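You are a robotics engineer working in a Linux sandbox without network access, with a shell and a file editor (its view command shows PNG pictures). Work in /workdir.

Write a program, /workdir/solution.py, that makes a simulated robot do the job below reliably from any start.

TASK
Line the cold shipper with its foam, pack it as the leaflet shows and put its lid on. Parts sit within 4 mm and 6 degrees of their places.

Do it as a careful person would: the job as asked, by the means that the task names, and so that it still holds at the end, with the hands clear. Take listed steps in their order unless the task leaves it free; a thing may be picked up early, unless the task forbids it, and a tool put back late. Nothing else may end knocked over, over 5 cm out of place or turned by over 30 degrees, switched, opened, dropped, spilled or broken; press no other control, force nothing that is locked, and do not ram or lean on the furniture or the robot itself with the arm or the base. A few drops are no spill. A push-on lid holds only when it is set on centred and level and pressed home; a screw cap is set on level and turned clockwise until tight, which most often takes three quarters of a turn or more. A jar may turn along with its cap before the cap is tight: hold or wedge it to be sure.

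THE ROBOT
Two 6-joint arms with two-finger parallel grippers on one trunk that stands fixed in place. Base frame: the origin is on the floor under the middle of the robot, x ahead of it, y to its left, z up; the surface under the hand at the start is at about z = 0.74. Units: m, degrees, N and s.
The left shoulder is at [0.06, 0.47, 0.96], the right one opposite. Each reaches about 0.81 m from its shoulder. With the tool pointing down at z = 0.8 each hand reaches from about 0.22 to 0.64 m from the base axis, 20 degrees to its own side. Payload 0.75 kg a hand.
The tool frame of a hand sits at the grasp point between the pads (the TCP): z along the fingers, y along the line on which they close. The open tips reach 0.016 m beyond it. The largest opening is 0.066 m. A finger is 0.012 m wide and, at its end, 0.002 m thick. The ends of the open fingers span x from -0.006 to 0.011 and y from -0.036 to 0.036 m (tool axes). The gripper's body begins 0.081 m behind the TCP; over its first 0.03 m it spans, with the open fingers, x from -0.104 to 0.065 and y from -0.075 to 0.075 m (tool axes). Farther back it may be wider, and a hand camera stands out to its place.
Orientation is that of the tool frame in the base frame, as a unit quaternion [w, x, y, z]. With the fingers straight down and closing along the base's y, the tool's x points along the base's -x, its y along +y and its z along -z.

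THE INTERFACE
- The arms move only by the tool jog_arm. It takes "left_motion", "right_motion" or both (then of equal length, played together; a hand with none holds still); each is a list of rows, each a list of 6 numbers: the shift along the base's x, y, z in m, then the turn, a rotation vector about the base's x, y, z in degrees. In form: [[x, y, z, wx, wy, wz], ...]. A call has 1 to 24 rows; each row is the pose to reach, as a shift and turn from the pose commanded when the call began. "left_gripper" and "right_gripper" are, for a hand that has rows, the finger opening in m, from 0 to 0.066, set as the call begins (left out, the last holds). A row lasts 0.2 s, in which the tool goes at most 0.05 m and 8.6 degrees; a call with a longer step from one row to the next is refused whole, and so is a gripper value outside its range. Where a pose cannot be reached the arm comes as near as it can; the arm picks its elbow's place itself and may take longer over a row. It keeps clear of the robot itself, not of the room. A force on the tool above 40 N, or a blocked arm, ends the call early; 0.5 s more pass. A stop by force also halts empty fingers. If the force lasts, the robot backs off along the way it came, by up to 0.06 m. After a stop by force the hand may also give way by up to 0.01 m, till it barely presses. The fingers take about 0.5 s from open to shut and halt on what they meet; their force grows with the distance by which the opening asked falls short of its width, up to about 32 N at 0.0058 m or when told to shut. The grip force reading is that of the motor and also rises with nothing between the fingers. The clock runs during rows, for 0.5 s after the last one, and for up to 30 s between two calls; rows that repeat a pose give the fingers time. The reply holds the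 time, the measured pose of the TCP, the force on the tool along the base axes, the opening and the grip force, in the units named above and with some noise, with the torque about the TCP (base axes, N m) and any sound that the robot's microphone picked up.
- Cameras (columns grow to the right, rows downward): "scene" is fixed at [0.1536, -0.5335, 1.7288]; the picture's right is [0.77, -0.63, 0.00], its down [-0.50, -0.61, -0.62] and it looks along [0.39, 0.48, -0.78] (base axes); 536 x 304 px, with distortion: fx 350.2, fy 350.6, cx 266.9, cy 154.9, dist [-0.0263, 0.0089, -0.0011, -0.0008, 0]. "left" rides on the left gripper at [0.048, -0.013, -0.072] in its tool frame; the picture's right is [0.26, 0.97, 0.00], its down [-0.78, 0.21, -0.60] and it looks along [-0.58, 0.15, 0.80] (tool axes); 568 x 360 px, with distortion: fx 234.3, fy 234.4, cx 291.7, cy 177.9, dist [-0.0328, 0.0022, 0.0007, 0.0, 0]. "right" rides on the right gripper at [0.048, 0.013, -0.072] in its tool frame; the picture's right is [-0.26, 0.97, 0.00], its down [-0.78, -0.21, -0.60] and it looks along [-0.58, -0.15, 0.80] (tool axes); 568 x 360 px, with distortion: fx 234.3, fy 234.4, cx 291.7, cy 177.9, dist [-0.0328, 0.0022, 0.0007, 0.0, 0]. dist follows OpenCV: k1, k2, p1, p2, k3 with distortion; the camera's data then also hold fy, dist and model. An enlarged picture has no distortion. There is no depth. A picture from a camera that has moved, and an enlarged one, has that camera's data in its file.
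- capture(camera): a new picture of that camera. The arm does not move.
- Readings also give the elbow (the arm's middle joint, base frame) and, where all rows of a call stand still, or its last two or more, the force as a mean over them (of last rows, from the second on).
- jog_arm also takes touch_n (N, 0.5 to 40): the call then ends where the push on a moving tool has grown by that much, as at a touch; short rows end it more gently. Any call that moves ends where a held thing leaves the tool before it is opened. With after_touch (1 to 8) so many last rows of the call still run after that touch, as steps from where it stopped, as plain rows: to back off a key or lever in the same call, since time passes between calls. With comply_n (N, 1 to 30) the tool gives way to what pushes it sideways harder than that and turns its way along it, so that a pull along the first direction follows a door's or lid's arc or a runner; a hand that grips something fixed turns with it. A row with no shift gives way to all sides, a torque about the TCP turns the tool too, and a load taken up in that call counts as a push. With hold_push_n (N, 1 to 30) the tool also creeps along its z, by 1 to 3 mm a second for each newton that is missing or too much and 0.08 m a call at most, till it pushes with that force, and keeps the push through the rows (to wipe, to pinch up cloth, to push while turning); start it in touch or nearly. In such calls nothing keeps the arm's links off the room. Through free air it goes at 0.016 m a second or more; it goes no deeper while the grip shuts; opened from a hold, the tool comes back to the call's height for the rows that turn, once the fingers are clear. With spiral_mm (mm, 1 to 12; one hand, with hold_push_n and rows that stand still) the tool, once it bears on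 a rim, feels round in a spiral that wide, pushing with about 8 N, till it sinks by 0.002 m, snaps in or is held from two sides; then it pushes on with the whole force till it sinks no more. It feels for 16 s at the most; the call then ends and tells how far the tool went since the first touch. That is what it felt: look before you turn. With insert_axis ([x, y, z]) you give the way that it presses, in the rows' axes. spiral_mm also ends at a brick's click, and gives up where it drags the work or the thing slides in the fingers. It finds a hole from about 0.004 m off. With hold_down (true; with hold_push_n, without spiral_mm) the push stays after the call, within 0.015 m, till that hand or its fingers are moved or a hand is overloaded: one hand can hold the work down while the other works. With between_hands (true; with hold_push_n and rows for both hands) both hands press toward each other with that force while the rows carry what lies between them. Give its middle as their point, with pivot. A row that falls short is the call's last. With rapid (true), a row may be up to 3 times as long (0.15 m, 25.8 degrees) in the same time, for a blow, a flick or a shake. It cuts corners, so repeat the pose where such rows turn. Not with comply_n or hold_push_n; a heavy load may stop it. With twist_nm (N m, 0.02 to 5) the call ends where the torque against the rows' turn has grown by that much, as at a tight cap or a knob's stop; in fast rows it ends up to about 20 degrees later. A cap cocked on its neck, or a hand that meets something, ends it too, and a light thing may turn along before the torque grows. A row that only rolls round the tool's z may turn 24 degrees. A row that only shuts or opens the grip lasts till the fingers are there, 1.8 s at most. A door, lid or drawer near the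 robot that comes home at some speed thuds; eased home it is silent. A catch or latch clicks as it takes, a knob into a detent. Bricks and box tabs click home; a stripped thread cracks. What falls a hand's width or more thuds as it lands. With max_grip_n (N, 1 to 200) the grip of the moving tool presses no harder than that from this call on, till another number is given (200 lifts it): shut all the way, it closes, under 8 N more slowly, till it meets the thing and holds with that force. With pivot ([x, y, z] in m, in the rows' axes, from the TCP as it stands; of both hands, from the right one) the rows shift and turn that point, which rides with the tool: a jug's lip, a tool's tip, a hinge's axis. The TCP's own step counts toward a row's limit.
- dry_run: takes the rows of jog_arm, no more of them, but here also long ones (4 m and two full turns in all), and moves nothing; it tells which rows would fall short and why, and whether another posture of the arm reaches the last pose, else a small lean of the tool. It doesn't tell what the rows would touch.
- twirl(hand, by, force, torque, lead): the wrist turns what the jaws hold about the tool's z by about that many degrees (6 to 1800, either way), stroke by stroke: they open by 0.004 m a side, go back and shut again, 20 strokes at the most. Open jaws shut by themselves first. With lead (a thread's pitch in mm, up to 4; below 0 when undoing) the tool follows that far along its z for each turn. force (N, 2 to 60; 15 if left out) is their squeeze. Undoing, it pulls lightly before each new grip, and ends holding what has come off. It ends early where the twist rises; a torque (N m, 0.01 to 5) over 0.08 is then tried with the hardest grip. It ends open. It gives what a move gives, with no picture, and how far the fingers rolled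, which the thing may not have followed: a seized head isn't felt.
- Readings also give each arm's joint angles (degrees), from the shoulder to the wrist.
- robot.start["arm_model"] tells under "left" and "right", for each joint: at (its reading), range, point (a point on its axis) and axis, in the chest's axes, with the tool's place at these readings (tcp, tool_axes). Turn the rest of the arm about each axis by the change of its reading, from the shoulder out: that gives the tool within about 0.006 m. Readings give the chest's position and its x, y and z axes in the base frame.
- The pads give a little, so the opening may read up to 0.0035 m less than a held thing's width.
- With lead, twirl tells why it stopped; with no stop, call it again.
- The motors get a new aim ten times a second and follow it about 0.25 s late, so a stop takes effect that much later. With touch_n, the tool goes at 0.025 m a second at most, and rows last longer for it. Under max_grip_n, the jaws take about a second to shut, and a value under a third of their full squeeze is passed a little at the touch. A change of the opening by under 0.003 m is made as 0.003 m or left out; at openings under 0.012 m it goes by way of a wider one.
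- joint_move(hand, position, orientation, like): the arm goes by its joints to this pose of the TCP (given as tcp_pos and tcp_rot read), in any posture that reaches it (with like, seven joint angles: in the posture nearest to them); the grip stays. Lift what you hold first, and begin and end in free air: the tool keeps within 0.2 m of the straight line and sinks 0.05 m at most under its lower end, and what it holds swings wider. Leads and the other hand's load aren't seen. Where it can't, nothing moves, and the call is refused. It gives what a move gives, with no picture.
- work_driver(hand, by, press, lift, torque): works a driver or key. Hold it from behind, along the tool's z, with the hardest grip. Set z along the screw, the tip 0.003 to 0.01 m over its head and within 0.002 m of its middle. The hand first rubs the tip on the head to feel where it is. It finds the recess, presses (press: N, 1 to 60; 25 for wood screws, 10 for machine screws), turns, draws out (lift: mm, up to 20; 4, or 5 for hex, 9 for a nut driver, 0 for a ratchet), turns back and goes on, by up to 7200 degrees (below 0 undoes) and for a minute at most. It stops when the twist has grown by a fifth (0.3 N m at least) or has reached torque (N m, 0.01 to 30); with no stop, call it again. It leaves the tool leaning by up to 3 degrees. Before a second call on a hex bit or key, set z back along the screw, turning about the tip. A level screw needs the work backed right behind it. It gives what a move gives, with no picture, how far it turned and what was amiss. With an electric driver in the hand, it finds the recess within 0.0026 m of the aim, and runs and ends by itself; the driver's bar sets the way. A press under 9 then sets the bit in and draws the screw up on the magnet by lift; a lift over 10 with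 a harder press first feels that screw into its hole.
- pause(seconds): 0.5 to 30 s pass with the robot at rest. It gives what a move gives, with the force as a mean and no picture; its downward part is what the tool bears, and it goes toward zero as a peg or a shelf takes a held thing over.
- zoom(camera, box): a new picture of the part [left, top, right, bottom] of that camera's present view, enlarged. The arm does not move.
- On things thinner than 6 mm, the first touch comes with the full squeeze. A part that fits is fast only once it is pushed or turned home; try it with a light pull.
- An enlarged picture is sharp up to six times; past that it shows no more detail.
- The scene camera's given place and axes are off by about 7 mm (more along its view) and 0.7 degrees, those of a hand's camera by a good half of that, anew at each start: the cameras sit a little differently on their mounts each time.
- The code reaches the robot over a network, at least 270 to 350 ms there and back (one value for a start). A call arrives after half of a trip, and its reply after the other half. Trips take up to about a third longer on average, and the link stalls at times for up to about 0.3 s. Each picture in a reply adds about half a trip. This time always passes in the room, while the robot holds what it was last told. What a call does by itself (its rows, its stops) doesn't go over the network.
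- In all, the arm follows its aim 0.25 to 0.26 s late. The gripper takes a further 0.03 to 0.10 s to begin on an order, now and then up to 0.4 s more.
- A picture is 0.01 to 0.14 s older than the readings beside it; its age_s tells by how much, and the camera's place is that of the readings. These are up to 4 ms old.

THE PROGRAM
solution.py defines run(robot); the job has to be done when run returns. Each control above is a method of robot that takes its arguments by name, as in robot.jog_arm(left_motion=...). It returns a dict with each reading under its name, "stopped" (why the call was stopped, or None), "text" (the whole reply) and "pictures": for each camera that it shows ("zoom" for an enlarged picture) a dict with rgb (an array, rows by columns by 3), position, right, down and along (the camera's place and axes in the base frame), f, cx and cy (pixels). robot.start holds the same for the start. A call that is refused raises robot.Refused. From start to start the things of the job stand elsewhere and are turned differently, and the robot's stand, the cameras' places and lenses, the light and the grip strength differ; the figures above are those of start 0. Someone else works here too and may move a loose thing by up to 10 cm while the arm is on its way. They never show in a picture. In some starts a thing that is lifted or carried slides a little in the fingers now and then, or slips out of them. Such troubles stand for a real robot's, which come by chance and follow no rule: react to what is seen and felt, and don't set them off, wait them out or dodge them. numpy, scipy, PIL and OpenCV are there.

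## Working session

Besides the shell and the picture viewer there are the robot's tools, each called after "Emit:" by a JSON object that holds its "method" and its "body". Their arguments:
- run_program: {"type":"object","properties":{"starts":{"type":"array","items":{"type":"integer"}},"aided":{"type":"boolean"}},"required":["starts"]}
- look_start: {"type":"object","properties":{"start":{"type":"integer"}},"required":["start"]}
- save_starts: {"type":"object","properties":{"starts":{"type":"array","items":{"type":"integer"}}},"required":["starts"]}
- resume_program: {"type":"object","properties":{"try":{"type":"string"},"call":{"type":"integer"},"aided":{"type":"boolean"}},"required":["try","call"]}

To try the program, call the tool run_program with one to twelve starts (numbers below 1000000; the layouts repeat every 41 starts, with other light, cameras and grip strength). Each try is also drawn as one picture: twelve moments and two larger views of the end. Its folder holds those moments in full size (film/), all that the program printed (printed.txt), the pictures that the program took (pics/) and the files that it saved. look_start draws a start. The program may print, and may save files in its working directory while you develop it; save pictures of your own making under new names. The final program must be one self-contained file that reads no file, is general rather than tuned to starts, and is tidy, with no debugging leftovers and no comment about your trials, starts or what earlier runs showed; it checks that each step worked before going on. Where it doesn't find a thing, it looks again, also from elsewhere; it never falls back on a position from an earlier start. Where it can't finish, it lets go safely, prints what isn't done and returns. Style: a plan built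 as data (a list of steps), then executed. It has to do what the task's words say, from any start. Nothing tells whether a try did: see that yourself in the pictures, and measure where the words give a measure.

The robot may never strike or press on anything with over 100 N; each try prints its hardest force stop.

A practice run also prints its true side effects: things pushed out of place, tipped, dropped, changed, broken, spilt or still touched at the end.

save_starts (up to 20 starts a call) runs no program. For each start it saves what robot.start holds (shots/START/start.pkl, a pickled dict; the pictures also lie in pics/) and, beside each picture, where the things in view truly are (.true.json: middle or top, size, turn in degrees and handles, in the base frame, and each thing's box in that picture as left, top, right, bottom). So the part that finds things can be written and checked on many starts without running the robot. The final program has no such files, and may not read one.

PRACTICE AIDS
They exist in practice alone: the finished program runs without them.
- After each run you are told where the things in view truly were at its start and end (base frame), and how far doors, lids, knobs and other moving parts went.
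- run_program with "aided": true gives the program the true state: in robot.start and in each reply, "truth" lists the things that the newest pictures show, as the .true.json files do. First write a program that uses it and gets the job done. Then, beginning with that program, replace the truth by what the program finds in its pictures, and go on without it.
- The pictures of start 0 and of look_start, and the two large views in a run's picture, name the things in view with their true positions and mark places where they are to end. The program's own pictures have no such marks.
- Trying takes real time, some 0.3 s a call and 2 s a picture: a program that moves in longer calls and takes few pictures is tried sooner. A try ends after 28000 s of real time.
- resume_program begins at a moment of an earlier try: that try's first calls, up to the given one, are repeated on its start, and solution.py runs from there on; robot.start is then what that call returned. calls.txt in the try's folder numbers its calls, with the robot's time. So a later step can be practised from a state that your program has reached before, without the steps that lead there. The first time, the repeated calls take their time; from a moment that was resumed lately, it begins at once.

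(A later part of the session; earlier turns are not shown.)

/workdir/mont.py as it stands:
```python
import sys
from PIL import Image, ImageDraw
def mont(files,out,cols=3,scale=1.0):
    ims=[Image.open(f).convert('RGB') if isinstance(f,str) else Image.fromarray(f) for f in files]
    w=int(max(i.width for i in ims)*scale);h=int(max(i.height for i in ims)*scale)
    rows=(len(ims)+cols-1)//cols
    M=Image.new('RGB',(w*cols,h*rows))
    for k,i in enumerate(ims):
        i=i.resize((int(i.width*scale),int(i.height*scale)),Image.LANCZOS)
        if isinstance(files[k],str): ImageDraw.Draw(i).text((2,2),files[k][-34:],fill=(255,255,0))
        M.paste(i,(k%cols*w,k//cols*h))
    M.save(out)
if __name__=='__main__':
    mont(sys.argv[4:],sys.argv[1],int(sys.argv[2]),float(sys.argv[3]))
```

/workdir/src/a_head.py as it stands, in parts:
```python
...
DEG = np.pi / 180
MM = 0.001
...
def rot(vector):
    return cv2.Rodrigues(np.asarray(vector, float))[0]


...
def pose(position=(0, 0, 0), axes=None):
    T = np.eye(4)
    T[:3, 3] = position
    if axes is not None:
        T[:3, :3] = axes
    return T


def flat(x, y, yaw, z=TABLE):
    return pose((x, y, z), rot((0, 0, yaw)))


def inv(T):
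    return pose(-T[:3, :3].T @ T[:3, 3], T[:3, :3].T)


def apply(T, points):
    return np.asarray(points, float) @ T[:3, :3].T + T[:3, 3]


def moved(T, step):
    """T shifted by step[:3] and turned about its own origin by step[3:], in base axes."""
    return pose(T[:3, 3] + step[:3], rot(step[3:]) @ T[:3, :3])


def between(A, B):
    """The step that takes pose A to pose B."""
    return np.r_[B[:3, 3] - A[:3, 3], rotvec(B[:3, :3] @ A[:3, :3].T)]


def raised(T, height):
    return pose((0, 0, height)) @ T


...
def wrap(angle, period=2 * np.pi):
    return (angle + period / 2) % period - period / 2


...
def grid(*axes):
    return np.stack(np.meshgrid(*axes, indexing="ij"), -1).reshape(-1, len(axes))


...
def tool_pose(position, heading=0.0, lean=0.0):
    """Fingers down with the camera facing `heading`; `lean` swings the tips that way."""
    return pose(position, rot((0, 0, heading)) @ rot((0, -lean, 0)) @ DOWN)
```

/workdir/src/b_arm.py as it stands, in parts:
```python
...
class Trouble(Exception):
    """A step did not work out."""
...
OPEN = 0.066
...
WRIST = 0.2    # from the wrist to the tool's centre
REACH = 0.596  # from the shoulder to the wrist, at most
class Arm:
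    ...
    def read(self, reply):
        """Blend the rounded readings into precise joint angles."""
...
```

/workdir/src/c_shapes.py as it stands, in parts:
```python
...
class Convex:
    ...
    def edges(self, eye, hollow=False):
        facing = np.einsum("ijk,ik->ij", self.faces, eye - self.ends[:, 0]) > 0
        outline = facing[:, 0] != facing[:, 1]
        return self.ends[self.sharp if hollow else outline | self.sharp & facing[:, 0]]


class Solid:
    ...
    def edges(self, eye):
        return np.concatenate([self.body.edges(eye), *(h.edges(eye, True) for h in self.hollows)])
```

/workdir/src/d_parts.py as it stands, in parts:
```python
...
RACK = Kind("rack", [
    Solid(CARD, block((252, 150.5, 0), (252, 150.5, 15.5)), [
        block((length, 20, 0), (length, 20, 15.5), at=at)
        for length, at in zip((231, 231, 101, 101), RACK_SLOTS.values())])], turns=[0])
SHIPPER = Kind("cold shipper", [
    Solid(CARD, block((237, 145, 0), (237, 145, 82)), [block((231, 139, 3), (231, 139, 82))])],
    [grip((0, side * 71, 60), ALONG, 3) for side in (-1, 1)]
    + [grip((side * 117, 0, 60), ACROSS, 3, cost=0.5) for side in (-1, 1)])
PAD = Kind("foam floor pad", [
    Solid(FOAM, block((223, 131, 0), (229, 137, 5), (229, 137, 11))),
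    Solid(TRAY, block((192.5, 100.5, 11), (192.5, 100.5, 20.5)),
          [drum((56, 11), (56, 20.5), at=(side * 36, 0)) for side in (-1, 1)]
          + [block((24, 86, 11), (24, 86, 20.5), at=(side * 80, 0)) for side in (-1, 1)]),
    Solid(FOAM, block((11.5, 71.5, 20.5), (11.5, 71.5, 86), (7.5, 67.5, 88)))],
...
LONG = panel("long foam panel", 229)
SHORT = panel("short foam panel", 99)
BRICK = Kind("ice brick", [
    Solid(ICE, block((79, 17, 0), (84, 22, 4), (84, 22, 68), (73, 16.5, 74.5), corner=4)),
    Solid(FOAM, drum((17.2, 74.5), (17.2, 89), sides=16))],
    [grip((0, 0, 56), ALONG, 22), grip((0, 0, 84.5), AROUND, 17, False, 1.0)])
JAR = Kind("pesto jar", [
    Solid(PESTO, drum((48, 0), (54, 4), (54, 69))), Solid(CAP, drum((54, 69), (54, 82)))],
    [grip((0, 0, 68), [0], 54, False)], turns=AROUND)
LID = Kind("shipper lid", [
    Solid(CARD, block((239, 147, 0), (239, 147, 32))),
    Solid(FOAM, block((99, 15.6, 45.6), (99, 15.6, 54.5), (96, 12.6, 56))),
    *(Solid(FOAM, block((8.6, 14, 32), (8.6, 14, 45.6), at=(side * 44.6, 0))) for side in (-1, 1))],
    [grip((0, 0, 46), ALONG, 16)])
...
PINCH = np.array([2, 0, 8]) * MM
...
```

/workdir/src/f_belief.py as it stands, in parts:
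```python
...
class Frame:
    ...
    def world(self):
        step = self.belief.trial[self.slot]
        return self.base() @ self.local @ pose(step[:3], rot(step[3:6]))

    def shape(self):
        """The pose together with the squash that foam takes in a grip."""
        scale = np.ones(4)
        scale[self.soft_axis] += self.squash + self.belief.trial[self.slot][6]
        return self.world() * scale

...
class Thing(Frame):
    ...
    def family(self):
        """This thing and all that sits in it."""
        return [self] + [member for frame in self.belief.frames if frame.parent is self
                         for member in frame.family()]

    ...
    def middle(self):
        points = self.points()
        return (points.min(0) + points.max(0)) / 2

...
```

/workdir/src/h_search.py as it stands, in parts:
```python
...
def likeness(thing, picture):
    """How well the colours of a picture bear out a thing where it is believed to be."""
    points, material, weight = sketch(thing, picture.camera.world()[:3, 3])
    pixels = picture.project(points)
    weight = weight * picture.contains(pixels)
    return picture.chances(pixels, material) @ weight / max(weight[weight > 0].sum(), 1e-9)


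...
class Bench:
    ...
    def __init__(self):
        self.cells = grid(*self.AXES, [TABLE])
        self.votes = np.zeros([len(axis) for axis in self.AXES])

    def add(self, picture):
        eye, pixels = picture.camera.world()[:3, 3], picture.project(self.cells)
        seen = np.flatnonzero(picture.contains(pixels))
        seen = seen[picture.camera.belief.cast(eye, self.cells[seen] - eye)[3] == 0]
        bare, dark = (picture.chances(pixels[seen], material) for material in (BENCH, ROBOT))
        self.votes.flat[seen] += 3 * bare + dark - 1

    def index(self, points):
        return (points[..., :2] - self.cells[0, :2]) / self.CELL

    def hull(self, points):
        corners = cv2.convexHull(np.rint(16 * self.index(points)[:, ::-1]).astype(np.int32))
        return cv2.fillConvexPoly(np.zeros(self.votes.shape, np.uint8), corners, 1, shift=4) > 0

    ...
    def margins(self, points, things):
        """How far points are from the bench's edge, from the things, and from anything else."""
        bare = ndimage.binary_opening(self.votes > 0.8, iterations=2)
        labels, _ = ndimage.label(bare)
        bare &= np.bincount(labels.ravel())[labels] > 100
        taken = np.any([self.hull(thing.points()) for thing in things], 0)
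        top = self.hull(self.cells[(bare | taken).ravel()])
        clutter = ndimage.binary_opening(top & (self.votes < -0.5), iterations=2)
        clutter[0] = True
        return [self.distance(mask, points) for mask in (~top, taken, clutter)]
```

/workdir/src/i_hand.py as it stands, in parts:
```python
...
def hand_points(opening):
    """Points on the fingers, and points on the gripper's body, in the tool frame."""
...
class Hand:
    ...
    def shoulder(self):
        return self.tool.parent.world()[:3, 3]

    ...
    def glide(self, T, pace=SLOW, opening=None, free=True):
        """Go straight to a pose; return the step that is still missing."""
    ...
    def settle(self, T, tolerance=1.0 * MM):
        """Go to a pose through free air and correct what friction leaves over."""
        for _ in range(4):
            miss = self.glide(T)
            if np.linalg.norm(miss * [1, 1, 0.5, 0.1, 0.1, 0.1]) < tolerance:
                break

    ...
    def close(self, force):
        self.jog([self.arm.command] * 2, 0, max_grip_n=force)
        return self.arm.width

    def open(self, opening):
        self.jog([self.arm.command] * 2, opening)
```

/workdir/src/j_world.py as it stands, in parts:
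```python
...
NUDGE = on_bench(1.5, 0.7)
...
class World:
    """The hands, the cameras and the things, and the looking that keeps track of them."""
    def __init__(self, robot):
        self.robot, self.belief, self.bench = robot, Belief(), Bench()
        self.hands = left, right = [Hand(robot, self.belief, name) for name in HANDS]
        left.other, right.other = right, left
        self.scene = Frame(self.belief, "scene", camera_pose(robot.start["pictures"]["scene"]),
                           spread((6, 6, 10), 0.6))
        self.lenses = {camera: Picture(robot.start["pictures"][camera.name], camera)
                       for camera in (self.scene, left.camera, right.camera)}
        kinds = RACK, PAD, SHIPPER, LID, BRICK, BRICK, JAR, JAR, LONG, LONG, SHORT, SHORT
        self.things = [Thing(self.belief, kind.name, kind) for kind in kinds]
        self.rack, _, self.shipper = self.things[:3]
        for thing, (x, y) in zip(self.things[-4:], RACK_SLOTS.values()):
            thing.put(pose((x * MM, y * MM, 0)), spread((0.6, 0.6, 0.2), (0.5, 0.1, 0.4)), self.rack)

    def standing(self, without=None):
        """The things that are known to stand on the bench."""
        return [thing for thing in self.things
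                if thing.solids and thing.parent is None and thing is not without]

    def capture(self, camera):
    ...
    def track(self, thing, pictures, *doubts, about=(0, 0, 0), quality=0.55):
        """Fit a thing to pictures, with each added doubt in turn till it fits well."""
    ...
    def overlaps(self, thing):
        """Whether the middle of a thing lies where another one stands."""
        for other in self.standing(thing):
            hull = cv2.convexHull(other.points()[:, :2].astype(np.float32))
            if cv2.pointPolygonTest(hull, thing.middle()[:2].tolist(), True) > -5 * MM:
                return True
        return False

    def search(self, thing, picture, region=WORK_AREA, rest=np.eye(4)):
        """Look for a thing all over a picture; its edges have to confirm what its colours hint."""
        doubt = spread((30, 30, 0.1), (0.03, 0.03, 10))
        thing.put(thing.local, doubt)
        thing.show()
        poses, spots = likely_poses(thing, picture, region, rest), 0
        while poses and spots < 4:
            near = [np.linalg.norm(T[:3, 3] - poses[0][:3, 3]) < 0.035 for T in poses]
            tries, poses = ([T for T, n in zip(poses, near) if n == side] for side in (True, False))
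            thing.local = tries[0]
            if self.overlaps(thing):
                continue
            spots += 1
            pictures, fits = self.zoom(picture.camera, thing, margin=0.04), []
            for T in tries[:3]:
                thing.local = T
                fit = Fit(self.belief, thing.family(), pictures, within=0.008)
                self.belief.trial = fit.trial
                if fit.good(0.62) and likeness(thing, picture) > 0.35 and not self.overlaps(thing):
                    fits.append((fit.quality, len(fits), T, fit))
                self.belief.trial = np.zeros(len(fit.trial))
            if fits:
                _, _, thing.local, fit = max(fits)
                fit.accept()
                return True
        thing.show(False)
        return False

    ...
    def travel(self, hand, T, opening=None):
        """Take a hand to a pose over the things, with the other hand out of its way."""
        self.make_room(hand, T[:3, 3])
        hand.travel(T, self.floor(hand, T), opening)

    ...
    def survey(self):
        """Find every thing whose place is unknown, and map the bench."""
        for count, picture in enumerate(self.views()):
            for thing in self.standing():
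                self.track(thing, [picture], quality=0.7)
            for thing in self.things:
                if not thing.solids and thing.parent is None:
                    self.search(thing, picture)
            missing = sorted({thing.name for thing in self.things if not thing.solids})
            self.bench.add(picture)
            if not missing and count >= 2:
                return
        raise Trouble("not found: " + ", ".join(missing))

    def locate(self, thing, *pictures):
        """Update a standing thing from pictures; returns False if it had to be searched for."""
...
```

```bash
cd /workdir; cut -c1-150 runs/010_start18/log.txt | head -60; grep -v glide runs/010_start7/log.txt | cut -c1-140| head -50; grep FINAL runs/010_start{23,5}/log.txt | cut -d']' -f2
```

```text
[3 7]  glide l (240 700 1020) by (-209 386 7) miss (-0.6 1.4 7.5 1.2 -0.8 0.1) F (-3 -6 -3) w65.9
[5 15]  glide r (240 -700 1020) by (-107 -644 19) miss (-0.1 -0.8 7.6 -1.1 -0.8 -0.0) F (-3 6 -3) w65.9
[7 15]   fit rack ['s4'] q0.72 w0.73 s26 z0.6  d(3.2 -0.5 -0.0 -0.0 0.0 -0.3)  
[7 15]   fit rack ['s4'] q0.69 w0.68 s25 z0.9  d(-3.9 0.3 -0.0 -0.0 0.0 -0.3)  
[7 15]   fit rack ['s4'] q0.41 w0.14 s14 z3.3 BAD d(11.3 32.9 -0.0 -0.0 -0.0 29.1)  
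[7 15] search rack 3 True like 0.76 (0.528 0.379) -90 
[8 15]   fit foam floor pad ['s5'] q0.90 w0.84 s37 z1.0  d(-15.7 5.5 0.0 0.0 -0.0 -5.0)  err(-2.9 -1.0 0.0) yaw -0.0 tilt 0.0/0
[8 15]   fit foam floor pad ['s5'] q0.90 w0.84 s37 z2.7  d(-18.2 -2.6 0.0 0.0 -0.0 24.9)  err(-3.9 -2.6 0.0) yaw -0.1 tilt 0.0/0
[8 15]   fit foam floor pad ['s5'] q0.90 w0.84 s37 z3.7  d(-2.9 19.9 0.0 0.0 -0.0 -34.9)  err(-1.0 -0.5 0.0) yaw 0.1 tilt 0.0/0
[8 15] search foam floor pad 3 True like 0.78 (0.347 0.395) 100 err(-1.0 -0.5 0.0) yaw 0.1 tilt 0.0/0
[9 15]   fit cold shipper ['s6'] q0.84 w0.78 s34 z1.0  d(10.7 -4.0 0.0 0.0 -0.0 3.1)  err(1.4 -1.2 0.0) yaw 0.1 tilt 0.0/0
[9 15]   fit cold shipper ['s6'] q0.88 w0.84 s36 z2.9  d(7.6 -13.6 0.0 -0.0 0.0 -26.8)  err(3.1 2.8 0.0) yaw 0.2 tilt 0.0/0
[9 15]   fit cold shipper ['s6'] q0.19 w0.19 s7 z0.7 BAD d(-15.3 -2.2 0.0 0.0 0.0 1.6)  err(-6.6 -38.5 0.0) yaw 28.6 tilt 0.0/0
[9 15] search cold shipper 3 True like 0.84 (0.425 0.124) -27 err(3.1 2.8 0.0) yaw 0.2 tilt 0.0/0
[10 15]   fit shipper lid ['s7'] q0.70 w0.62 s30 z0.8  d(-6.5 5.2 -0.0 0.0 -0.0 -7.6)  err(4.5 2.8 -0.0) yaw 0.4 tilt 0.0/0
[10 15] search shipper lid 3 True like 0.64 (0.624 -0.245) 157 err(4.5 2.8 -0.0) yaw 0.4 tilt 0.0/0
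[11 15]   fit ice brick ['s8'] q1.00 w1.00 s46 z0.6  d(-3.1 5.3 -0.0 -0.0 0.0 -4.9)  err(3.5 4.0 0.5) yaw 0.1 tilt 0.0/0
[11 15]   fit ice brick ['s8'] q0.99 w0.99 s45 z3.5  d(3.7 10.1 -0.0 -0.0 0.0 -34.8)  err(3.4 4.1 0.5) yaw 0.2 tilt 0.0/0
[11 15]   fit ice brick ['s8'] q1.00 w1.00 s46 z1.0  d(-9.3 22.8 -0.0 -0.0 0.0 -4.9)  err(3.9 3.0 0.5) yaw 0.1 tilt 0.0/0
[11 15] search ice brick 3 True like 0.70 (0.330 -0.181) 10 err(3.9 3.0 0.5) yaw 0.1 tilt 0.0/0
[12 15]   fit ice brick ['s9'] q0.98 w0.97 s45 z0.9  d(-0.5 2.4 -0.0 -0.0 0.0 -8.9)  err(3.5 2.6 0.5) yaw 0.1 tilt 0.0/0
[12 15]   fit ice brick ['s9'] q0.98 w0.97 s45 z3.9  d(3.2 9.2 -0.0 -0.0 -0.0 -38.7)  err(4.2 2.7 0.5) yaw 0.3 tilt 0.0/0
[12 15]   fit ice brick ['s9'] q0.98 w0.97 s45 z2.2  d(-7.0 6.8 -0.0 -0.0 0.0 21.1)  err(3.5 2.1 0.5) yaw 0.1 tilt 0.0/0
[12 15] search ice brick 3 True like 0.77 (0.425 -0.079) 21 err(4.2 2.7 0.5) yaw 0.3 tilt 0.0/0
[13 15]   fit pesto jar ['s10'] q0.95 w0.92 s45 z0.9  d(-6.1 0.3 -0.0 -0.0 0.0 -1.9)  err(6.2 2.5 -0.0) yaw -0.0 tilt 0.0/0
[13 15]   fit pesto jar ['s10'] q0.95 w0.93 s44 z1.0  d(2.5 -12.1 -0.0 -0.0 0.0 -5.4)  err(5.8 3.5 -0.0) yaw -0.0 tilt 0.0/0
[13 15]   fit pesto jar ['s10'] q0.95 w0.93 s45 z1.1  d(-14.7 13.4 -0.0 -0.0 0.0 -5.2)  err(6.5 2.2 -0.0) yaw -0.0 tilt 0.0/0
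[13 15] search pesto jar 3 True like 0.66 (0.361 -0.404) -2 err(6.2 2.5 -0.0) yaw -0.0 tilt 0.0/0
[14 15]   fit pesto jar ['s11'] q0.96 w0.93 s45 z0.5  d(0.4 4.8 -0.0 0.0 -0.0 -1.8)  err(5.9 2.0 -0.0) yaw 0.0 tilt 0.0/0
[14 15]   fit pesto jar ['s11'] q0.96 w0.95 s44 z0.6  d(8.9 -7.9 -0.0 0.0 -0.0 -2.1)  err(5.5 2.6 -0.0) yaw 0.0 tilt 0.0/0
[14 15]   fit pesto jar ['s11'] q0.96 w0.95 s45 z0.8  d(-8.2 17.6 -0.0 0.0 -0.0 -2.3)  err(6.3 1.4 -0.0) yaw 0.0 tilt 0.0/0
[14 15] search pesto jar 3 True like 0.45 (0.341 -0.275) -2 err(6.3 1.4 -0.0) yaw 0.0 tilt 0.0/0
[15 36]  glide l (300 200 1050) by (59 -499 38) miss (-0.4 -3.0 2.9 -0.5 -0.4 0.1) F (-4 6 -4) w65.9
[16 36]   fit rack ['l12'] q0.82 w0.72 s32 z1.8  d(-1.4 -3.1 -0.0 0.0 -0.0 -0.1)  
[16 36]   fit foam floor pad ['l12'] q0.94 w0.92 s44 z2.6  d(1.2 -1.7 0.0 -0.0 0.0 0.2) sq-0.00 err(3.1 4.0 0.0) yaw 0.4 tilt 0.0/0
[16 36]   fit cold shipper ['l12'] q0.99 w0.98 s35 z2.8  d(-0.1 -1.2 -0.0 -0.0 -0.0 0.1) sq0.00 err(3.8 3.4 -0.0) yaw 0.5 tilt 0.0/0
[16 36]   fit shipper lid ['l12'] q0.00 w0.00 s0 z0.0 BAD d(0.0 0.0 0.0 0.0 0.0 0.0) sq-0.00 err(5.4 2.5 -0.0) yaw 0.5 tilt 0.0/0
[16 36]   fit ice brick ['l12'] q0.00 w0.00 s0 z0.0 BAD d(0.0 0.0 0.0 0.0 0.0 0.0) sq-0.00 err(4.0 2.8 0.5) yaw 0.4 tilt 0.0/0
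[16 36]   fit ice brick ['l12'] q0.00 w0.00 s0 z0.0 BAD d(0.0 0.0 0.0 0.0 0.0 0.0) sq-0.00 err(3.3 2.9 0.5) yaw 0.5 tilt 0.0/0
[16 36]   fit pesto jar ['l12'] q0.00 w0.00 s0 z0.0 BAD d(0.0 0.0 0.0 0.0 0.0 0.0) sq-0.00 err(4.7 2.6 -0.0) yaw -0.0 tilt 0.0/0
[16 36]   fit pesto jar ['l12'] q0.00 w0.00 s0 z0.0 BAD d(0.0 0.0 0.0 0.0 0.0 0.0) sq-0.00 err(4.3 3.1 -0.0) yaw 0.0 tilt 0.0/0
[17 42]  glide r (300 -200 1050) by (60 499 38) miss (-0.1 0.8 2.6 0.5 -0.4 -0.0) F (-5 -5 -4) w65.9
[18 42]   fit rack ['r13'] q0.00 w0.00 s0 z0.0 BAD d(0.0 0.0 0.0 0.0 0.0 0.0) sq-0.00 
[18 42]   fit foam floor pad ['r13'] q0.00 w0.00 s0 z0.0 BAD d(0.0 0.0 0.0 0.0 0.0 0.0) sq-0.00 err(2.6 3.2 0.0) yaw 0.4 tilt 0.0/0
[18 42]   fit cold shipper ['r13'] q0.98 w0.95 s20 z1.5  d(-2.2 -3.9 0.0 0.0 -0.0 -0.2) sq-0.00 err(0.1 0.9 -0.0) yaw 0.4 tilt 0.0/0
[18 42]   fit shipper lid ['r13'] q0.99 w0.98 s46 z2.7  d(2.9 3.2 -0.0 -0.0 0.0 -0.1) sq-0.00 err(-3.3 -2.4 -0.0) yaw 0.2 tilt 0.0/0
[18 42]   fit ice brick ['r13'] q0.90 w0.86 s31 z2.1  d(0.8 -1.5 -0.0 -0.0 0.0 0.0) sq0.00 err(-3.2 -2.0 0.5) yaw 0.1 tilt 0.0/0
[18 42]   fit ice brick ['r13'] q0.97 w0.94 s26 z0.5  d(0.1 0.1 -0.0 0.0 0.0 -0.2) sq-0.00 err(-3.6 -1.9 0.5) yaw 0.1 tilt 0.0/0
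[18 42]   fit pesto jar ['r13'] q0.94 w0.92 s44 z1.6  d(-1.4 0.2 0.0 0.0 -0.0 -1.0) sq-0.00 err(-4.8 -2.2 -0.0) yaw -0.0 tilt 0.0/0
[18 42]   fit pesto jar ['r13'] q0.78 w0.63 s38 z3.1  d(1.9 2.1 0.1 -0.0 0.0 1.2) sq0.00 err(-2.6 0.5 0.1) yaw 0.0 tilt 0.0/0
[18 42] FINAL rack 
[18 42] FINAL foam floor pad err(-1.9 0.7 0.0) yaw 0.2 tilt 0.0/0
[18 42] FINAL cold shipper err(-1.8 0.7 0.0) yaw 0.3 tilt 0.0/0
[18 42] FINAL shipper lid err(-1.5 -1.0 0.0) yaw 0.3 tilt 0.0/0
[18 42] FINAL ice brick err(-2.1 -0.3 0.4) yaw 0.2 tilt 0.0/0
[18 42] FINAL ice brick err(-2.7 -0.1 0.5) yaw 0.2 tilt 0.0/0
[18 42] FINAL pesto jar err(-2.3 -0.8 -0.0) yaw -0.0 tilt 0.0/0
[18 42] FINAL pesto jar err(-2.6 0.5 0.1) yaw 0.0 tilt 0.0/0
[18 42] FINAL long foam panel err(-2.4 1.4 -0.0) yaw -0.0 tilt 0.1/0
[18 42] FINAL long foam panel err(-2.4 1.6 -0.0) yaw -0.0 tilt 0.1/0
[8 17]   fit rack ['s4'] q0.64 w0.31 s24 z1.0 BAD d(-13.8 0.6 -0.0 -0.0 0.0 0.4)  
[8 17]   fit rack ['s4'] q0.67 w0.36 s25 z0.9  d(13.3 -0.9 -0.0 0.0 -0.0 0.4)  
[9 17]   fit rack ['s5'] q0.65 w0.31 s24 z1.5 BAD d(33.5 0.7 -0.0 -0.0 0.0 0.3)  
[9 17]   fit rack ['s5'] q0.68 w0.33 s26 z1.4 BAD d(-33.8 -0.0 -0.0 0.0 -0.0 0.3)  
[10 17]   fit rack ['s6'] q0.14 w0.16 s6 z1.4 BAD d(8.0 -6.5 0.0 -0.0 -0.0 4.3)  
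[10 17]   fit rack ['s6'] q0.15 w0.15 s6 z1.4 BAD d(-18.5 1.4 -0.0 0.0 -0.0 -8.5)  
[11 17]   fit rack ['s7'] q0.13 w0.15 s5 z0.9 BAD d(-6.8 -3.4 0.0 0.0 0.0 -3.5)  
[11 17]   fit rack ['s7'] q0.15 w0.15 s5 z0.9 BAD d(18.0 -5.2 -0.0 0.0 0.0 -1.9)  
[11 17] search rack 3 False
[12 17]   fit foam floor pad ['s8'] q0.95 w0.92 s35 z1.1  d(9.8 2.2 -0.0 -0.0 -0.0 -0.0)  err(-11.2 0.5 -0.0) yaw -0.0 tilt 0.0/0
[12 17]   fit foam floor pad ['s8'] q0.38 w0.20 s8 z3.4 BAD d(37.0 4.2 -0.0 0.0 -0.0 -27.9)  err(-43.8 7.9 -0.0) yaw 2.1 tilt 0.0/0
[12 17]   fit foam floor pad ['s8'] q0.95 w0.90 s35 z3.2  d(8.7 -19.2 -0.0 -0.0 -0.0 30.0)  err(-13.3 1.2 -0.0) yaw 0.0 tilt 0.0/0
[12 17] search foam floor pad 3 True like 0.88 (0.357 0.260) 90 err(-11.2 0.5 -0.0) yaw -0.0 tilt 0.0/0
[13 17]   fit cold shipper ['s9'] q0.87 w0.82 s31 z1.2  d(-15.6 -4.8 0.0 -0.0 -0.0 -8.0)  err(-10.3 -0.4 0.0) yaw 0.0 tilt 0.0/0
[13 17]   fit cold shipper ['s9'] q0.86 w0.81 s30 z2.4  d(-11.3 -12.8 0.0 -0.0 -0.0 21.9)  err(-9.6 -1.1 0.0) yaw -0.1 tilt 0.0/0
[13 17]   fit cold shipper ['s9'] q0.22 w0.23 s8 z0.6 BAD d(3.8 -6.5 -0.0 0.0 0.0 3.6)  err(-24.4 8.5 -0.0) yaw 41.6 tilt 0.0/0
[13 17] search cold shipper 3 True like 0.80 (0.500 -0.012) 82 err(-10.3 -0.4 0.0) yaw 0.0 tilt 0.0/0
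[14 17]   fit shipper lid ['s10'] q0.21 w0.20 s9 z1.0 BAD d(10.8 5.3 0.0 -0.0 -0.0 7.8)  err(183.3 332.4 0.0) yaw 8.8 tilt 0.0/0
[15 17]   fit shipper lid ['s11'] q0.17 w0.16 s7 z1.4 BAD d(7.0 -0.8 -0.0 -0.0 0.0 13.9)  err(-0.2 544.5 -0.0) yaw -60.1 tilt 0.0/0
[15 17]   fit shipper lid ['s11'] q0.14 w0.14 s6 z1.0 BAD d(7.9 21.2 -0.0 0.0 -0.0 -5.4)  err(-24.6 529.0 -0.0) yaw 55.6 tilt 0.0/0
[16 17]   fit shipper lid ['s12'] q0.29 w0.15 s13 z1.6 BAD d(-2.9 -0.4 -0.0 0.0 -0.0 -14.4)  err(-45.0 579.7 -0.0) yaw 1.6 tilt 0.0/0
[17 17]   fit shipper lid ['s13'] q0.22 w0.20 s9 z1.5 BAD d(-36.1 7.1 0.0 0.0 -0.0 8.0)  err(181.5 337.6 0.0) yaw 9.0 tilt 0.0/0
[17 17] search shipper lid 3 False
[18 17]   fit ice brick ['s14'] q0.10 w0.08 s5 z0.7 BAD d(6.1 -1.4 -0.0 -0.0 -0.0 6.7)  err(251.8 237.7 0.5) yaw 60.7 tilt 0.0/0
[18 17]   fit ice brick ['s14'] q0.13 w0.10 s6 z2.4 BAD d(-4.5 29.9 -0.0 0.0 0.0 21.7)  err(246.6 233.4 0.5) yaw 75.7 tilt 0.0/0
[18 17]   fit ice brick ['s14'] q0.05 w0.06 s2 z0.3 BAD d(0.5 8.1 0.0 -0.0 0.0 0.3)  err(240.8 210.5 0.5) yaw 54.3 tilt 0.0/0
[19 17]   fit ice brick ['s15'] q0.11 w0.12 s5 z2.0 BAD d(-3.7 20.9 -0.0 0.0 0.0 18.4)  err(254.7 267.6 0.5) yaw 72.4 tilt 0.0/0
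[19 17]   fit ice brick ['s15'] q0.07 w0.07 s3 z2.6 BAD d(50.3 2.2 0.0 0.0 0.0 19.7)  err(314.1 283.3 0.5) yaw 73.7 tilt 0.0/0
[20 17]   fit ice brick ['s16'] q0.06 w0.07 s3 z0.7 BAD d(6.1 11.8 0.0 0.0 -0.0 -4.7)  err(245.8 184.7 0.5) yaw 49.3 tilt 0.0/0
[20 17]   fit ice brick ['s16'] q0.06 w0.06 s3 z1.6 BAD d(28.9 29.0 0.0 -0.0 0.0 -6.3)  err(253.2 234.8 0.5) yaw 47.7 tilt 0.0/0
[21 17]   fit ice brick ['s17'] q0.04 w0.05 s2 z1.5 BAD d(-14.5 19.2 0.0 -0.0 0.0 12.3)  err(196.4 151.2 0.5) yaw 63.3 tilt 0.0/0
[21 17]   fit ice brick ['s17'] q0.04 w0.06 s2 z0.9 BAD d(21.2 -16.5 0.0 0.0 0.0 -1.0)  err(266.8 191.4 0.5) yaw 50.0 tilt 0.0/0
[21 17]   fit ice brick ['s17'] q0.09 w0.10 s4 z0.9 BAD d(-0.6 24.3 0.0 0.0 0.0 3.4)  err(199.0 187.5 0.5) yaw 54.4 tilt 0.0/0
[21 17] search ice brick 3 False
[22 17]   fit ice brick ['s18'] q0.09 w0.09 s4 z1.4 BAD d(36.2 -9.3 0.0 0.0 0.0 -6.0)  err(273.6 259.9 0.5) yaw 48.0 tilt 0.0/0
[22 17]   fit ice brick ['s18'] q0.05 w0.05 s2 z2.4 BAD d(69.6 -2.6 0.0 -0.0 0.0 1.0)  err(311.7 281.4 0.5) yaw 55.0 tilt 0.0/0
[22 17]   fit ice brick ['s18'] q0.06 w0.07 s3 z0.3 BAD d(0.1 6.7 0.0 0.0 -0.0 -0.9)  err(241.8 209.5 0.5) yaw 53.1 tilt 0.0/0
[23 17]   fit ice brick ['s19'] q0.13 w0.12 s5 z1.5 BAD d(-4.7 23.9 0.0 -0.0 0.0 12.3)  err(251.7 268.2 0.5) yaw 66.3 tilt 0.0/0
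[23 17]   fit ice brick ['s19'] q0.06 w0.06 s3 z2.1 BAD d(43.5 -9.5 0.0 -0.0 0.0 -14.1)  err(320.9 271.5 0.5) yaw 39.9 tilt 0.0/0
[24 17]   fit ice brick ['s20'] q0.05 w0.06 s2 z0.6 BAD d(5.9 11.7 0.0 -0.0 -0.0 -4.3)  err(245.8 184.5 0.5) yaw 49.7 tilt 0.0/0
[24 17]   fit ice brick ['s20'] q0.10 w0.08 s4 z1.7 BAD d(28.6 28.2 -0.0 -0.0 -0.0 8.7)  err(253.7 234.1 0.5) yaw 62.7 tilt 0.0/0
[25 17]   fit ice brick ['s21'] q0.07 w0.06 s3 z1.0 BAD d(8.5 17.6 0.0 -0.0 -0.0 -7.4)  err(209.3 170.3 0.5) yaw 43.6 tilt 0.0/0
[25 17]   fit ice brick ['s21'] q0.04 w0.06 s2 z1.2 BAD d(17.5 -20.7 0.0 -0.0 0.0 -7.9)  err(268.6 186.0 0.5) yaw 43.1 tilt 0.0/0
[25 17]   fit ice brick ['s21'] q0.07 w0.05 s3 z1.2 BAD d(-8.9 7.7 0.0 -0.0 -0.0 -10.9)  err(209.1 172.0 0.5) yaw 40.1 tilt 0.0/0
[25 17] search ice brick 3 False
[25 17] search pesto jar 3 False
[25 17] search pesto jar 3 False
[27 51]   fit foam floor pad ['l22'] q0.93 w0.92 s45 z1.5  d(3.7 -3.3 -0.0 0.0 0.0 -0.1) sq-0.00 err(-9.6 4.3 -0.0) yaw -0.1 tilt 0.0/0
[27 51]   fit cold shipper ['l22'] q0.97 w0.95 s38 z2.4  d(0.3 -2.4 -0.0 -0.0 0.0 -0.1)  err(-5.1 2.8 -0.0) yaw -0.2 tilt 0.0/0
[28 51]   fit rack ['l23'] q0.88 w0.87 s32 z1.2  d(2.4 -4.9 0.0 -0.0 -0.0 0.5)  
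 FINAL rack 
 FINAL foam floor pad err(-2.1 1.0 0.0) yaw -0.2 tilt 0.0/0
 FINAL cold shipper err(-2.9 0.7 0.0) yaw -0.1 tilt 0.0/0
 FINAL shipper lid err(-4.6 -1.4 -0.0) yaw -0.3 tilt 0.0/0
 FINAL ice brick err(-4.1 -0.0 0.5) yaw -0.3 tilt 0.0/0
 FINAL ice brick err(-4.0 -0.7 0.5) yaw -0.7 tilt 0.0/0
 FINAL pesto jar err(-3.4 -0.6 -0.0) yaw -0.0 tilt 0.0/0
 FINAL pesto jar err(-4.6 0.3 0.0) yaw -0.0 tilt 0.0/0
 FINAL long foam panel err(-1.9 0.3 -0.0) yaw -0.3 tilt 0.0/0
 FINAL long foam panel err(-1.9 -0.0 0.0) yaw -0.2 tilt 0.0/0
 FINAL short foam panel err(-2.3 0.5 -0.0) yaw -0.2 tilt 0.1/0
 FINAL short foam panel err(-1.7 0.4 -0.0) yaw -0.2 tilt 0.0/0
 FINAL rack 
 FINAL foam floor pad err(-3.6 -0.2 0.0) yaw 0.4 tilt 0.0/0
 FINAL cold shipper err(-3.8 -1.1 -0.0) yaw 0.4 tilt 0.0/0
 FINAL shipper lid err(-4.3 -2.5 0.1) yaw -0.1 tilt 0.0/0
 FINAL ice brick err(-4.1 -1.9 0.5) yaw -0.4 tilt 0.0/0
 FINAL ice brick err(-4.3 -2.3 0.5) yaw -0.6 tilt 0.0/0
 FINAL pesto jar err(-4.8 -2.2 -0.0) yaw -0.0 tilt 0.0/0
 FINAL pesto jar err(-4.2 -2.9 -0.0) yaw 0.0 tilt 0.0/0
 FINAL long foam panel err(-3.6 -0.7 -0.0) yaw -0.1 tilt 0.1/0
 FINAL long foam panel err(-3.6 -0.7 -0.0) yaw -0.0 tilt 0.1/0
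 FINAL short foam panel err(-3.6 -0.7 -0.0) yaw 0.1 tilt 0.0/0
 FINAL short foam panel err(-3.6 -0.5 -0.0) yaw 0.0 tilt 0.0/0
```

```bash
cd /workdir; python3 - <<'E'
import pickle,numpy as np,cv2
from mont import mont
ims=['runs/010_start7/v/003.jpg','runs/010_start7/v/004.jpg','runs/010_start23/v/012.jpg','runs/010_start23/v/013.jpg']
for s in (18,7,23,5):
    v=pickle.load(open(f'runs/010_start{s}/world.pkl','rb'))['votes'][::-1,::-1]
    im=np.zeros((*v.shape,3),np.uint8); im[...,1]=np.clip(v*100,0,255); im[...,0]=np.clip(-v*200,0,255); ims.append(cv2.resize(im,None,fx=3,fy=3,interpolation=0))
mont(ims,'m.png',4,0.7)
E
```

```text
(no output)
```

View /workdir/m.png

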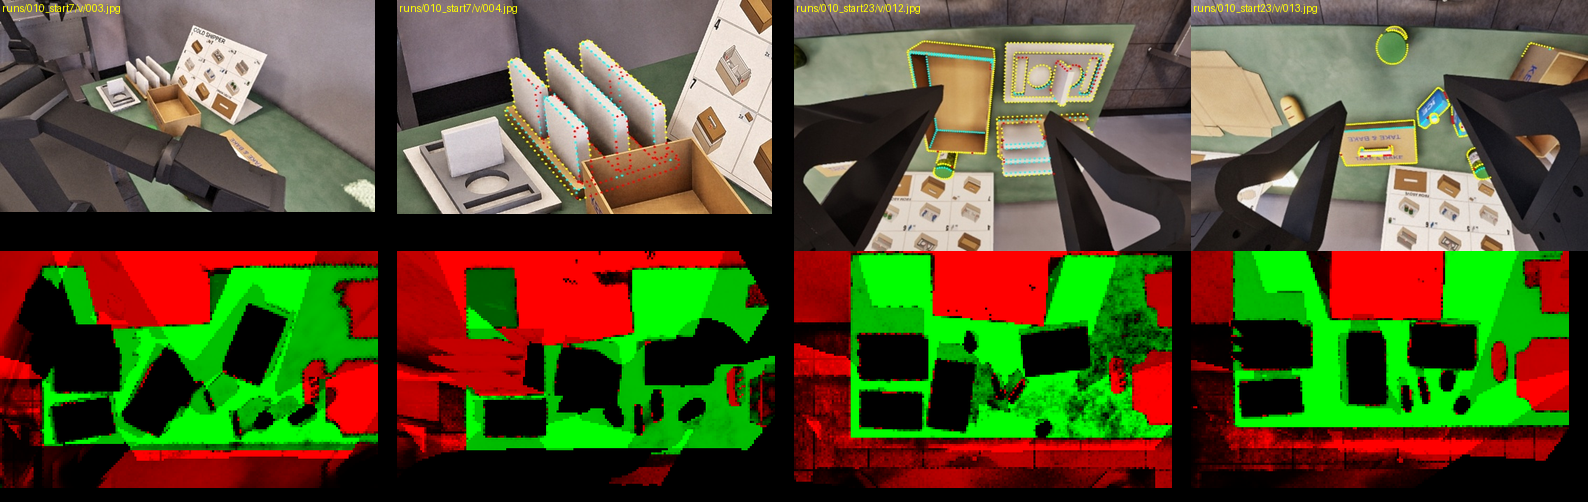

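```bash
cd /workdir
python3 - <<'E'
s=open('src/h_search.py').read()
s=s.replace('''        self.votes = np.zeros([len(axis) for axis in self.AXES])

    def add(self, picture):
''','''        self.bare, self.covered = np.zeros([2] + [len(axis) for axis in self.AXES])

    def add(self, picture, all_known):
''').replace('''        self.votes.flat[seen] += 3 * bare + dark - 1
''','''        self.bare.flat[seen] = np.maximum(self.bare.flat[seen], bare)
        self.covered.flat[seen] += all_known * (1 - bare - dark)
''').replace('np.zeros(self.votes.shape','np.zeros(self.bare.shape').replace('self.votes > 0.8','self.bare > 0.6').replace('''        clutter = ndimage.binary_opening(top & (self.votes < -0.5), iterations=2)
''','''        clutter = top & (self.covered > 0.6) & (self.bare < 0.2)
        clutter = ndimage.binary_opening(clutter, iterations=2)
''')
open('src/h_search.py','w').write(s)
s=open('src/j_world.py').read()
s=s.replace('self.bench.add(picture)','self.bench.add(picture, not missing)')
s=s.replace('kinds = RACK, PAD, SHIPPER, LID, BRICK','kinds = SHIPPER, RACK, PAD, LID, BRICK').replace('self.rack, _, self.shipper = self.things[:3]','self.shipper, self.rack = self.things[:2]')
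s=s.replace('''            for thing in self.things:
                if not thing.solids and thing.parent is None:
                    self.search(thing, picture)
''','''            absent = set()
            for thing in self.things:
                wanted = not thing.solids and thing.parent is None and thing.kind not in absent
                if wanted and not self.search(thing, picture):
                    absent.add(thing.kind)
''')
s=s.replace('''            if self.overlaps(thing):
                continue
''','''            if self.overlaps(thing) or likeness(thing, picture) < 0.2:
                continue
''')
s=s.replace('''            if fits:
''','''                if fits and fit.quality > 0.9:
                    break
            if fits:
''')
open('src/j_world.py','w').write(s)
E
cat > src/k_choice.py <<'E'


# ---------------------------------------------------------------- choosing holds and spots

# `tool` is the hand's pose in the frame of the thing that it holds.
Hold = namedtuple("Hold", "hand grip tool cost")
LEANS = np.array([0, 10, 20, 30, 40, 50, 62]) * DEG
NEVER = 100.0
RELAY_COST = 3.0
SLIDE_COST = 2.5
ROOM_TO_TAKE = 26 * MM
ROOM_TO_LEAVE = 8 * MM


def holds_of(thing, hands):
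    """All ways to hold a thing, by itself or by what sits in it."""
    return [Hold(hand, grip, inv(thing.world()) @ member.world()
                 @ tool_pose(grip.point, heading, lean) @ pose(-PINCH),
                 grip.cost + (lean / (30 * DEG)) ** 2)
            for member, hand in product(thing.family(), hands) for grip in member.kind.grips
            for heading, lean in product(grip.headings, LEANS)]


def twins(kind):
    """The turns that leave a thing looking the same."""
    return np.array([flat(0, 0, turn, 0) for turn in kind.turns])


def excess(value, free, scale):
    return (np.maximum(value - free, 0) / scale) ** 2


def strain(holds, poses, lift, slack=0.0):
    """How awkward each hold (first axis) is for its arm, a little above each of some poses."""
    costs, shoulders = [], {hand: hand.shoulder() for hand in {hold.hand for hold in holds}}
    for hold in holds:
        T = poses @ hold.tool
        arm = T[..., :3, 3] - WRIST * T[..., :3, 2] - shoulders[hold.hand] + (0, 0, lift)
        length = np.linalg.norm(arm, axis=-1)
        roll = wrap(np.arctan2(-T[..., 0, 1], T[..., 1, 1]) - np.arctan2(arm[..., 1], arm[..., 0]))
        bend = np.arccos(np.sum(arm * T[..., :3, 2], -1) / length)
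        costs.append(excess(length, 0.53, 0.05) + excess(-length, -0.28, 0.04)
                     + excess(np.abs(roll), 50 * DEG, 55 * DEG)
                     + excess(-bend, -45 * DEG, 15 * DEG) + excess(bend, 115 * DEG, 8 * DEG)
                     + NEVER * ((length > REACH - 2 * MM + slack) | (np.abs(roll) > 150 * DEG)))
    return np.array(costs)


def crowding(holds, poses, obstacles, room):
    """How near each hold (first axis) brings the hand to obstacles, given as (kind, pose)."""
    fingers, body = hand_points(0)
    margin = np.repeat([0, 4 * MM], [len(fingers), len(body)])
    apart = np.sign(fingers) * (0, 0.5, 0)
    own = np.array([apply(hold.tool, np.r_[fingers + apart * min(hold.grip.width + room, OPEN), body])
                    for hold in holds])
    points = np.stack([apply(T, own) for T in poses], 1)
    gap = np.ones(points.shape[:-1])
    for kind, T in obstacles:
        local = apply(inv(T), points)
        for solid in kind.solids:
            near = np.all(np.abs(local - solid.centre) < np.ptp(solid.points, axis=0) / 2 + 0.01, -1)
            gap[near] = np.minimum(gap[near], solid.gap(local[near]))
    gap = np.min(gap - margin, -1)
    return excess(-gap, -9 * MM, 4 * MM) + NEVER * (gap < -1 * MM)


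class Chooser:
    """Weighs holds, and spots on the bench, by how easy they make the steps that are left."""

    def __init__(self, world):
        self.world = world

    def obstacles(self, thing):
        return [(other.kind, other.world()) for other in self.world.things
                if other.solids and other is not thing]

    def taking(self, thing):
        """Holds on a thing where it is, their costs, and the twin of its pose that each is on."""
        holds, poses = holds_of(thing, self.world.hands), thing.world() @ twins(thing.kind)
        slack = 0.055 if thing.parent is self.world.rack else 0
        cost = (strain(holds, poses, 0.015, slack) + [[hold.cost] for hold in holds]
                + crowding(holds, poses, self.obstacles(thing), ROOM_TO_TAKE))
        return holds, cost.min(1), twins(thing.kind)[cost.argmin(1)]

    @staticmethod
    def placing(step, holds, shippers):
        """Costs by hold, pose of the shipper and twin, of putting a step's part in."""
        seats = step.seat @ twins(step.kind)
        packed = [(SHIPPER, np.eye(4))] + [(s.kind, s.seat) for s in PLAN[:PLAN.index(step)]]
        return (strain(holds, shippers[:, None] @ seats, step.way[0][2])
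                + crowding(holds, seats, packed, ROOM_TO_LEAVE)[:, None])

    def ways(self, step, thing, shippers):
        """Costs, by pose of the shipper, of a step done in one go and done by way of the bench."""
        holds, taking, _ = self.taking(thing)
        placing = self.placing(step, holds, shippers).min(2)
        relay = NEVER if thing.kind in (LONG, SHORT) else RELAY_COST + taking.min()
        return (np.min(placing + taking[:, None], 0),
                np.min(placing + [[hold.cost] for hold in holds], 0) + relay)

    def direct(self, step, thing):
        """The best hold to carry a part to its seat with, and the twin that it is on."""
        holds, taking, turns = self.taking(thing)
        placing = self.placing(step, holds, self.world.shipper.world()[None])
        best = np.argmin(taking + placing.min((1, 2)))
        return holds[best], turns[best]

    def margins(self, thing, poses):
        """How far a thing at some poses is from the bench's edge, the things and all else."""
        length, width, _ = thing.kind.size / 2
        foot = grid(np.linspace(-length, length, 9), np.linspace(-width, width, 6), [0], [1])
        points = np.moveaxis(poses @ foot.T, -1, -2)
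        return [m.min(-1) for m in self.world.bench.margins(points, self.world.standing(thing))]

    def relay(self, step, thing):
        """A hold, its twin and a free spot from where the part can then go in at one go."""
        spots = np.array([flat(*spot) for spot in grid(
            np.arange(0.26, 0.62, 0.015), np.arange(-0.35, 0.5, 0.015),
            np.arange(0, 2 * np.pi / len(thing.kind.turns) - DEG, 30 * DEG))])
        edge, things, clutter = self.margins(thing, spots)
        cost = (excess(-edge, -0.025, 0.02) + excess(-things, -0.06, 0.025)
                + np.minimum(excess(-clutter, -0.04, 0.01), 30))
        free = (edge > -0.15 * thing.kind.size[1]) & (things > 0.015)
        spots, cost = spots[free], cost[free]
        holds, taking, turns = self.taking(thing)
        there = strain(holds, spots[:, None] @ twins(thing.kind), 0.015, slack=-8 * MM)
        onward = self.placing(step, holds, self.world.shipper.world()[None]).min(2)
        cost += np.min(there.min(2) + onward + [[hold.cost] for hold in holds], 0)
        cost += np.linalg.norm((spots - thing.world())[:, :2, 3], axis=1) / 0.3
        cost = there + taking[:, None, None] + cost[:, None]
        best, spot, twin = np.unravel_index(cost.argmin(), cost.shape)
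        if cost.min() >= NEVER:
            raise Trouble(f"there is no way to bring the {thing.name} within reach")
        return holds[best], turns[best], spots[spot] @ twins(thing.kind)[twin]

    def slide(self, remaining):
        """A hold, its twin and a spot to slide the shipper to, or None if that does not pay."""
        shipper = self.world.shipper
        here, steps = shipper.world(), np.arange(-15, 16) * 0.015
        moves = grid(steps, steps, [0], [0], [0], np.arange(-6, 7) * 15 * DEG)
        least = np.minimum(np.ravel(self.margins(shipper, here)) - 2 * MM, (-0.02, 0.012, 0.012))
        for share in 1, 0.25, 0.5, 0.75, 1:
            spots = np.array([moved(here, share * move) for move in moves])
            margins = np.array(self.margins(shipper, spots))
            free = np.all(margins.T >= least, 1)
            moves, spots, (edge, things, clutter) = moves[free], spots[free], margins[:, free]
        ease = sum(np.minimum(*self.ways(*pair, np.r_[spots, [here]])) for pair in remaining)
        cost = (ease[:-1] + SLIDE_COST + np.linalg.norm(moves * np.repeat([10, 1.2], 3), axis=1)
                + excess(-edge, -0.01, 0.015) + excess(-np.minimum(things, clutter), -0.04, 0.015))
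        holds, taking, turns = self.taking(shipper)
        turned = [hold._replace(tool=turn @ hold.tool) for hold, turn in zip(holds, turns)]
        cost = strain(turned, spots, 0.015) + taking[:, None] + cost
        few = np.argsort(cost.min(0))[:12]
        cost = cost[:, few] + crowding(turned, spots[few], [
            (other.kind, other.world()) for other in self.world.things
            if other.solids and other not in shipper.family()], ROOM_TO_TAKE)
        best, spot = np.unravel_index(cost.argmin(), cost.shape)
        if cost.min() >= ease[-1] or cost.min() - ease[few[spot]] >= NEVER:
            return None
        return holds[best], turns[best], spots[few[spot]] @ turns[best]
E
cat > src/l_job.py <<'E'


# ---------------------------------------------------------------- the plan

class Step:
    """One part into its seat, given in the shipper's frame as x, y, z (mm) and a turn (degrees).

    `edges` are the heights over the seat at which the part's foot passes close by something;
    down to the last one it keeps `inward` millimetres away from the wall."""

    def __init__(self, title, kind, seat, edges, inward=0, press=0):
        *place, turn = seat
        self.title, self.kind, self.press = title, kind, press
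        self.seat = pose(np.array(place) * MM, rot((0, 0, turn * DEG)))
        x, y = -inward * np.sign(place[:2])
        self.way = MM * np.array([(x, y, edges[0] + 18)])
        self.gates = MM * np.array([(x, y, edge) for edge in edges[:-1]] + [(0, 0, edges[-1])])


PLAN = [
    Step("lay the floor pad in", PAD, (0, 0, 3, 0), [79]),
    Step("stand the first long panel in", LONG, (0, 59.5, 14, 0), [68, 10], inward=4),
    Step("stand the second long panel in", LONG, (0, -59.5, 14, 0), [68, 10], inward=4),
    Step("stand the first short panel in", SHORT, (105.5, 0, 14, 90), [96, 10], inward=4),
    Step("stand the second short panel in", SHORT, (-105.5, 0, 14, 90), [96, 10], inward=4),
    Step("put the first ice brick in its slot", BRICK, (80, 0, 14, 90), [96, 10], inward=3),
    Step("put the second ice brick in its slot", BRICK, (-80, 0, 14, 90), [96, 10], inward=3),
    Step("put the first jar in its pocket", JAR, (36, 0, 14, 0), [89, 10]),
    Step("put the second jar in its pocket", JAR, (-36, 0, 14, 0), [89, 10]),
    Step("put the lid on", LID, (0, 0, 82, 0), [28], press=20),
]


# ---------------------------------------------------------------- doing the steps

class Job:
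    """Works through the plan, checking each step and trying again where one did not work."""

    def __init__(self, robot):
        self.world = World(robot)
        self.chooser = Chooser(self.world)
        self.done = {}

    def remaining(self):
        """The steps that are left, each with the part that it is to use."""
        parts = [thing for thing in self.world.things if thing not in self.done.values()]
        parts.sort(key=lambda thing: 0 if thing.parent is self.world.rack else
                   np.linalg.norm(thing.middle() - self.world.shipper.middle()) - 2)
        pairs = []
        for step in PLAN[len(self.done):]:
            pairs.append((step, next(thing for thing in parts if thing.kind is step.kind)))
            parts.remove(pairs[-1][1])
        return pairs

    def grasp(self, thing, hold, twin):
        """Close a hand on a thing, having looked at it from close by."""
        world, hand, grip = self.world, hold.hand, hold.grip
        host = thing.parent or thing

        def aim(height=0.0):
            return raised(thing.world() @ twin @ hold.tool, height)

        depth = thing.points()[:, 2].max() - apply(aim(), hand.OUTLINE)[:, 2].min()
        world.travel(hand, aim(depth + 0.03), grip.width + ROOM_TO_TAKE)
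        for height in depth + 6 * MM, 0:
            before = aim()
            found = world.locate(host, world.capture(hand.camera))
            if not found or np.linalg.norm(between(before, aim())[:3]) > 0.025:
                raise Trouble(f"the {thing.name} has been moved")
            if height:
                hand.settle(aim(height), 1.5 * MM)
            elif hand.glide(aim(), free=False)[2] < -6 * MM:
                raise Trouble(f"the fingers did not get down around the {thing.name}")
        world.track(host, [world.capture(hand.camera)], NUDGE)
        local = inv(hand.tool.world()) @ thing.world() @ twin
        width = hand.close(15 if thing is world.shipper else 200)
        ...
E

```

```text
(no output)
```

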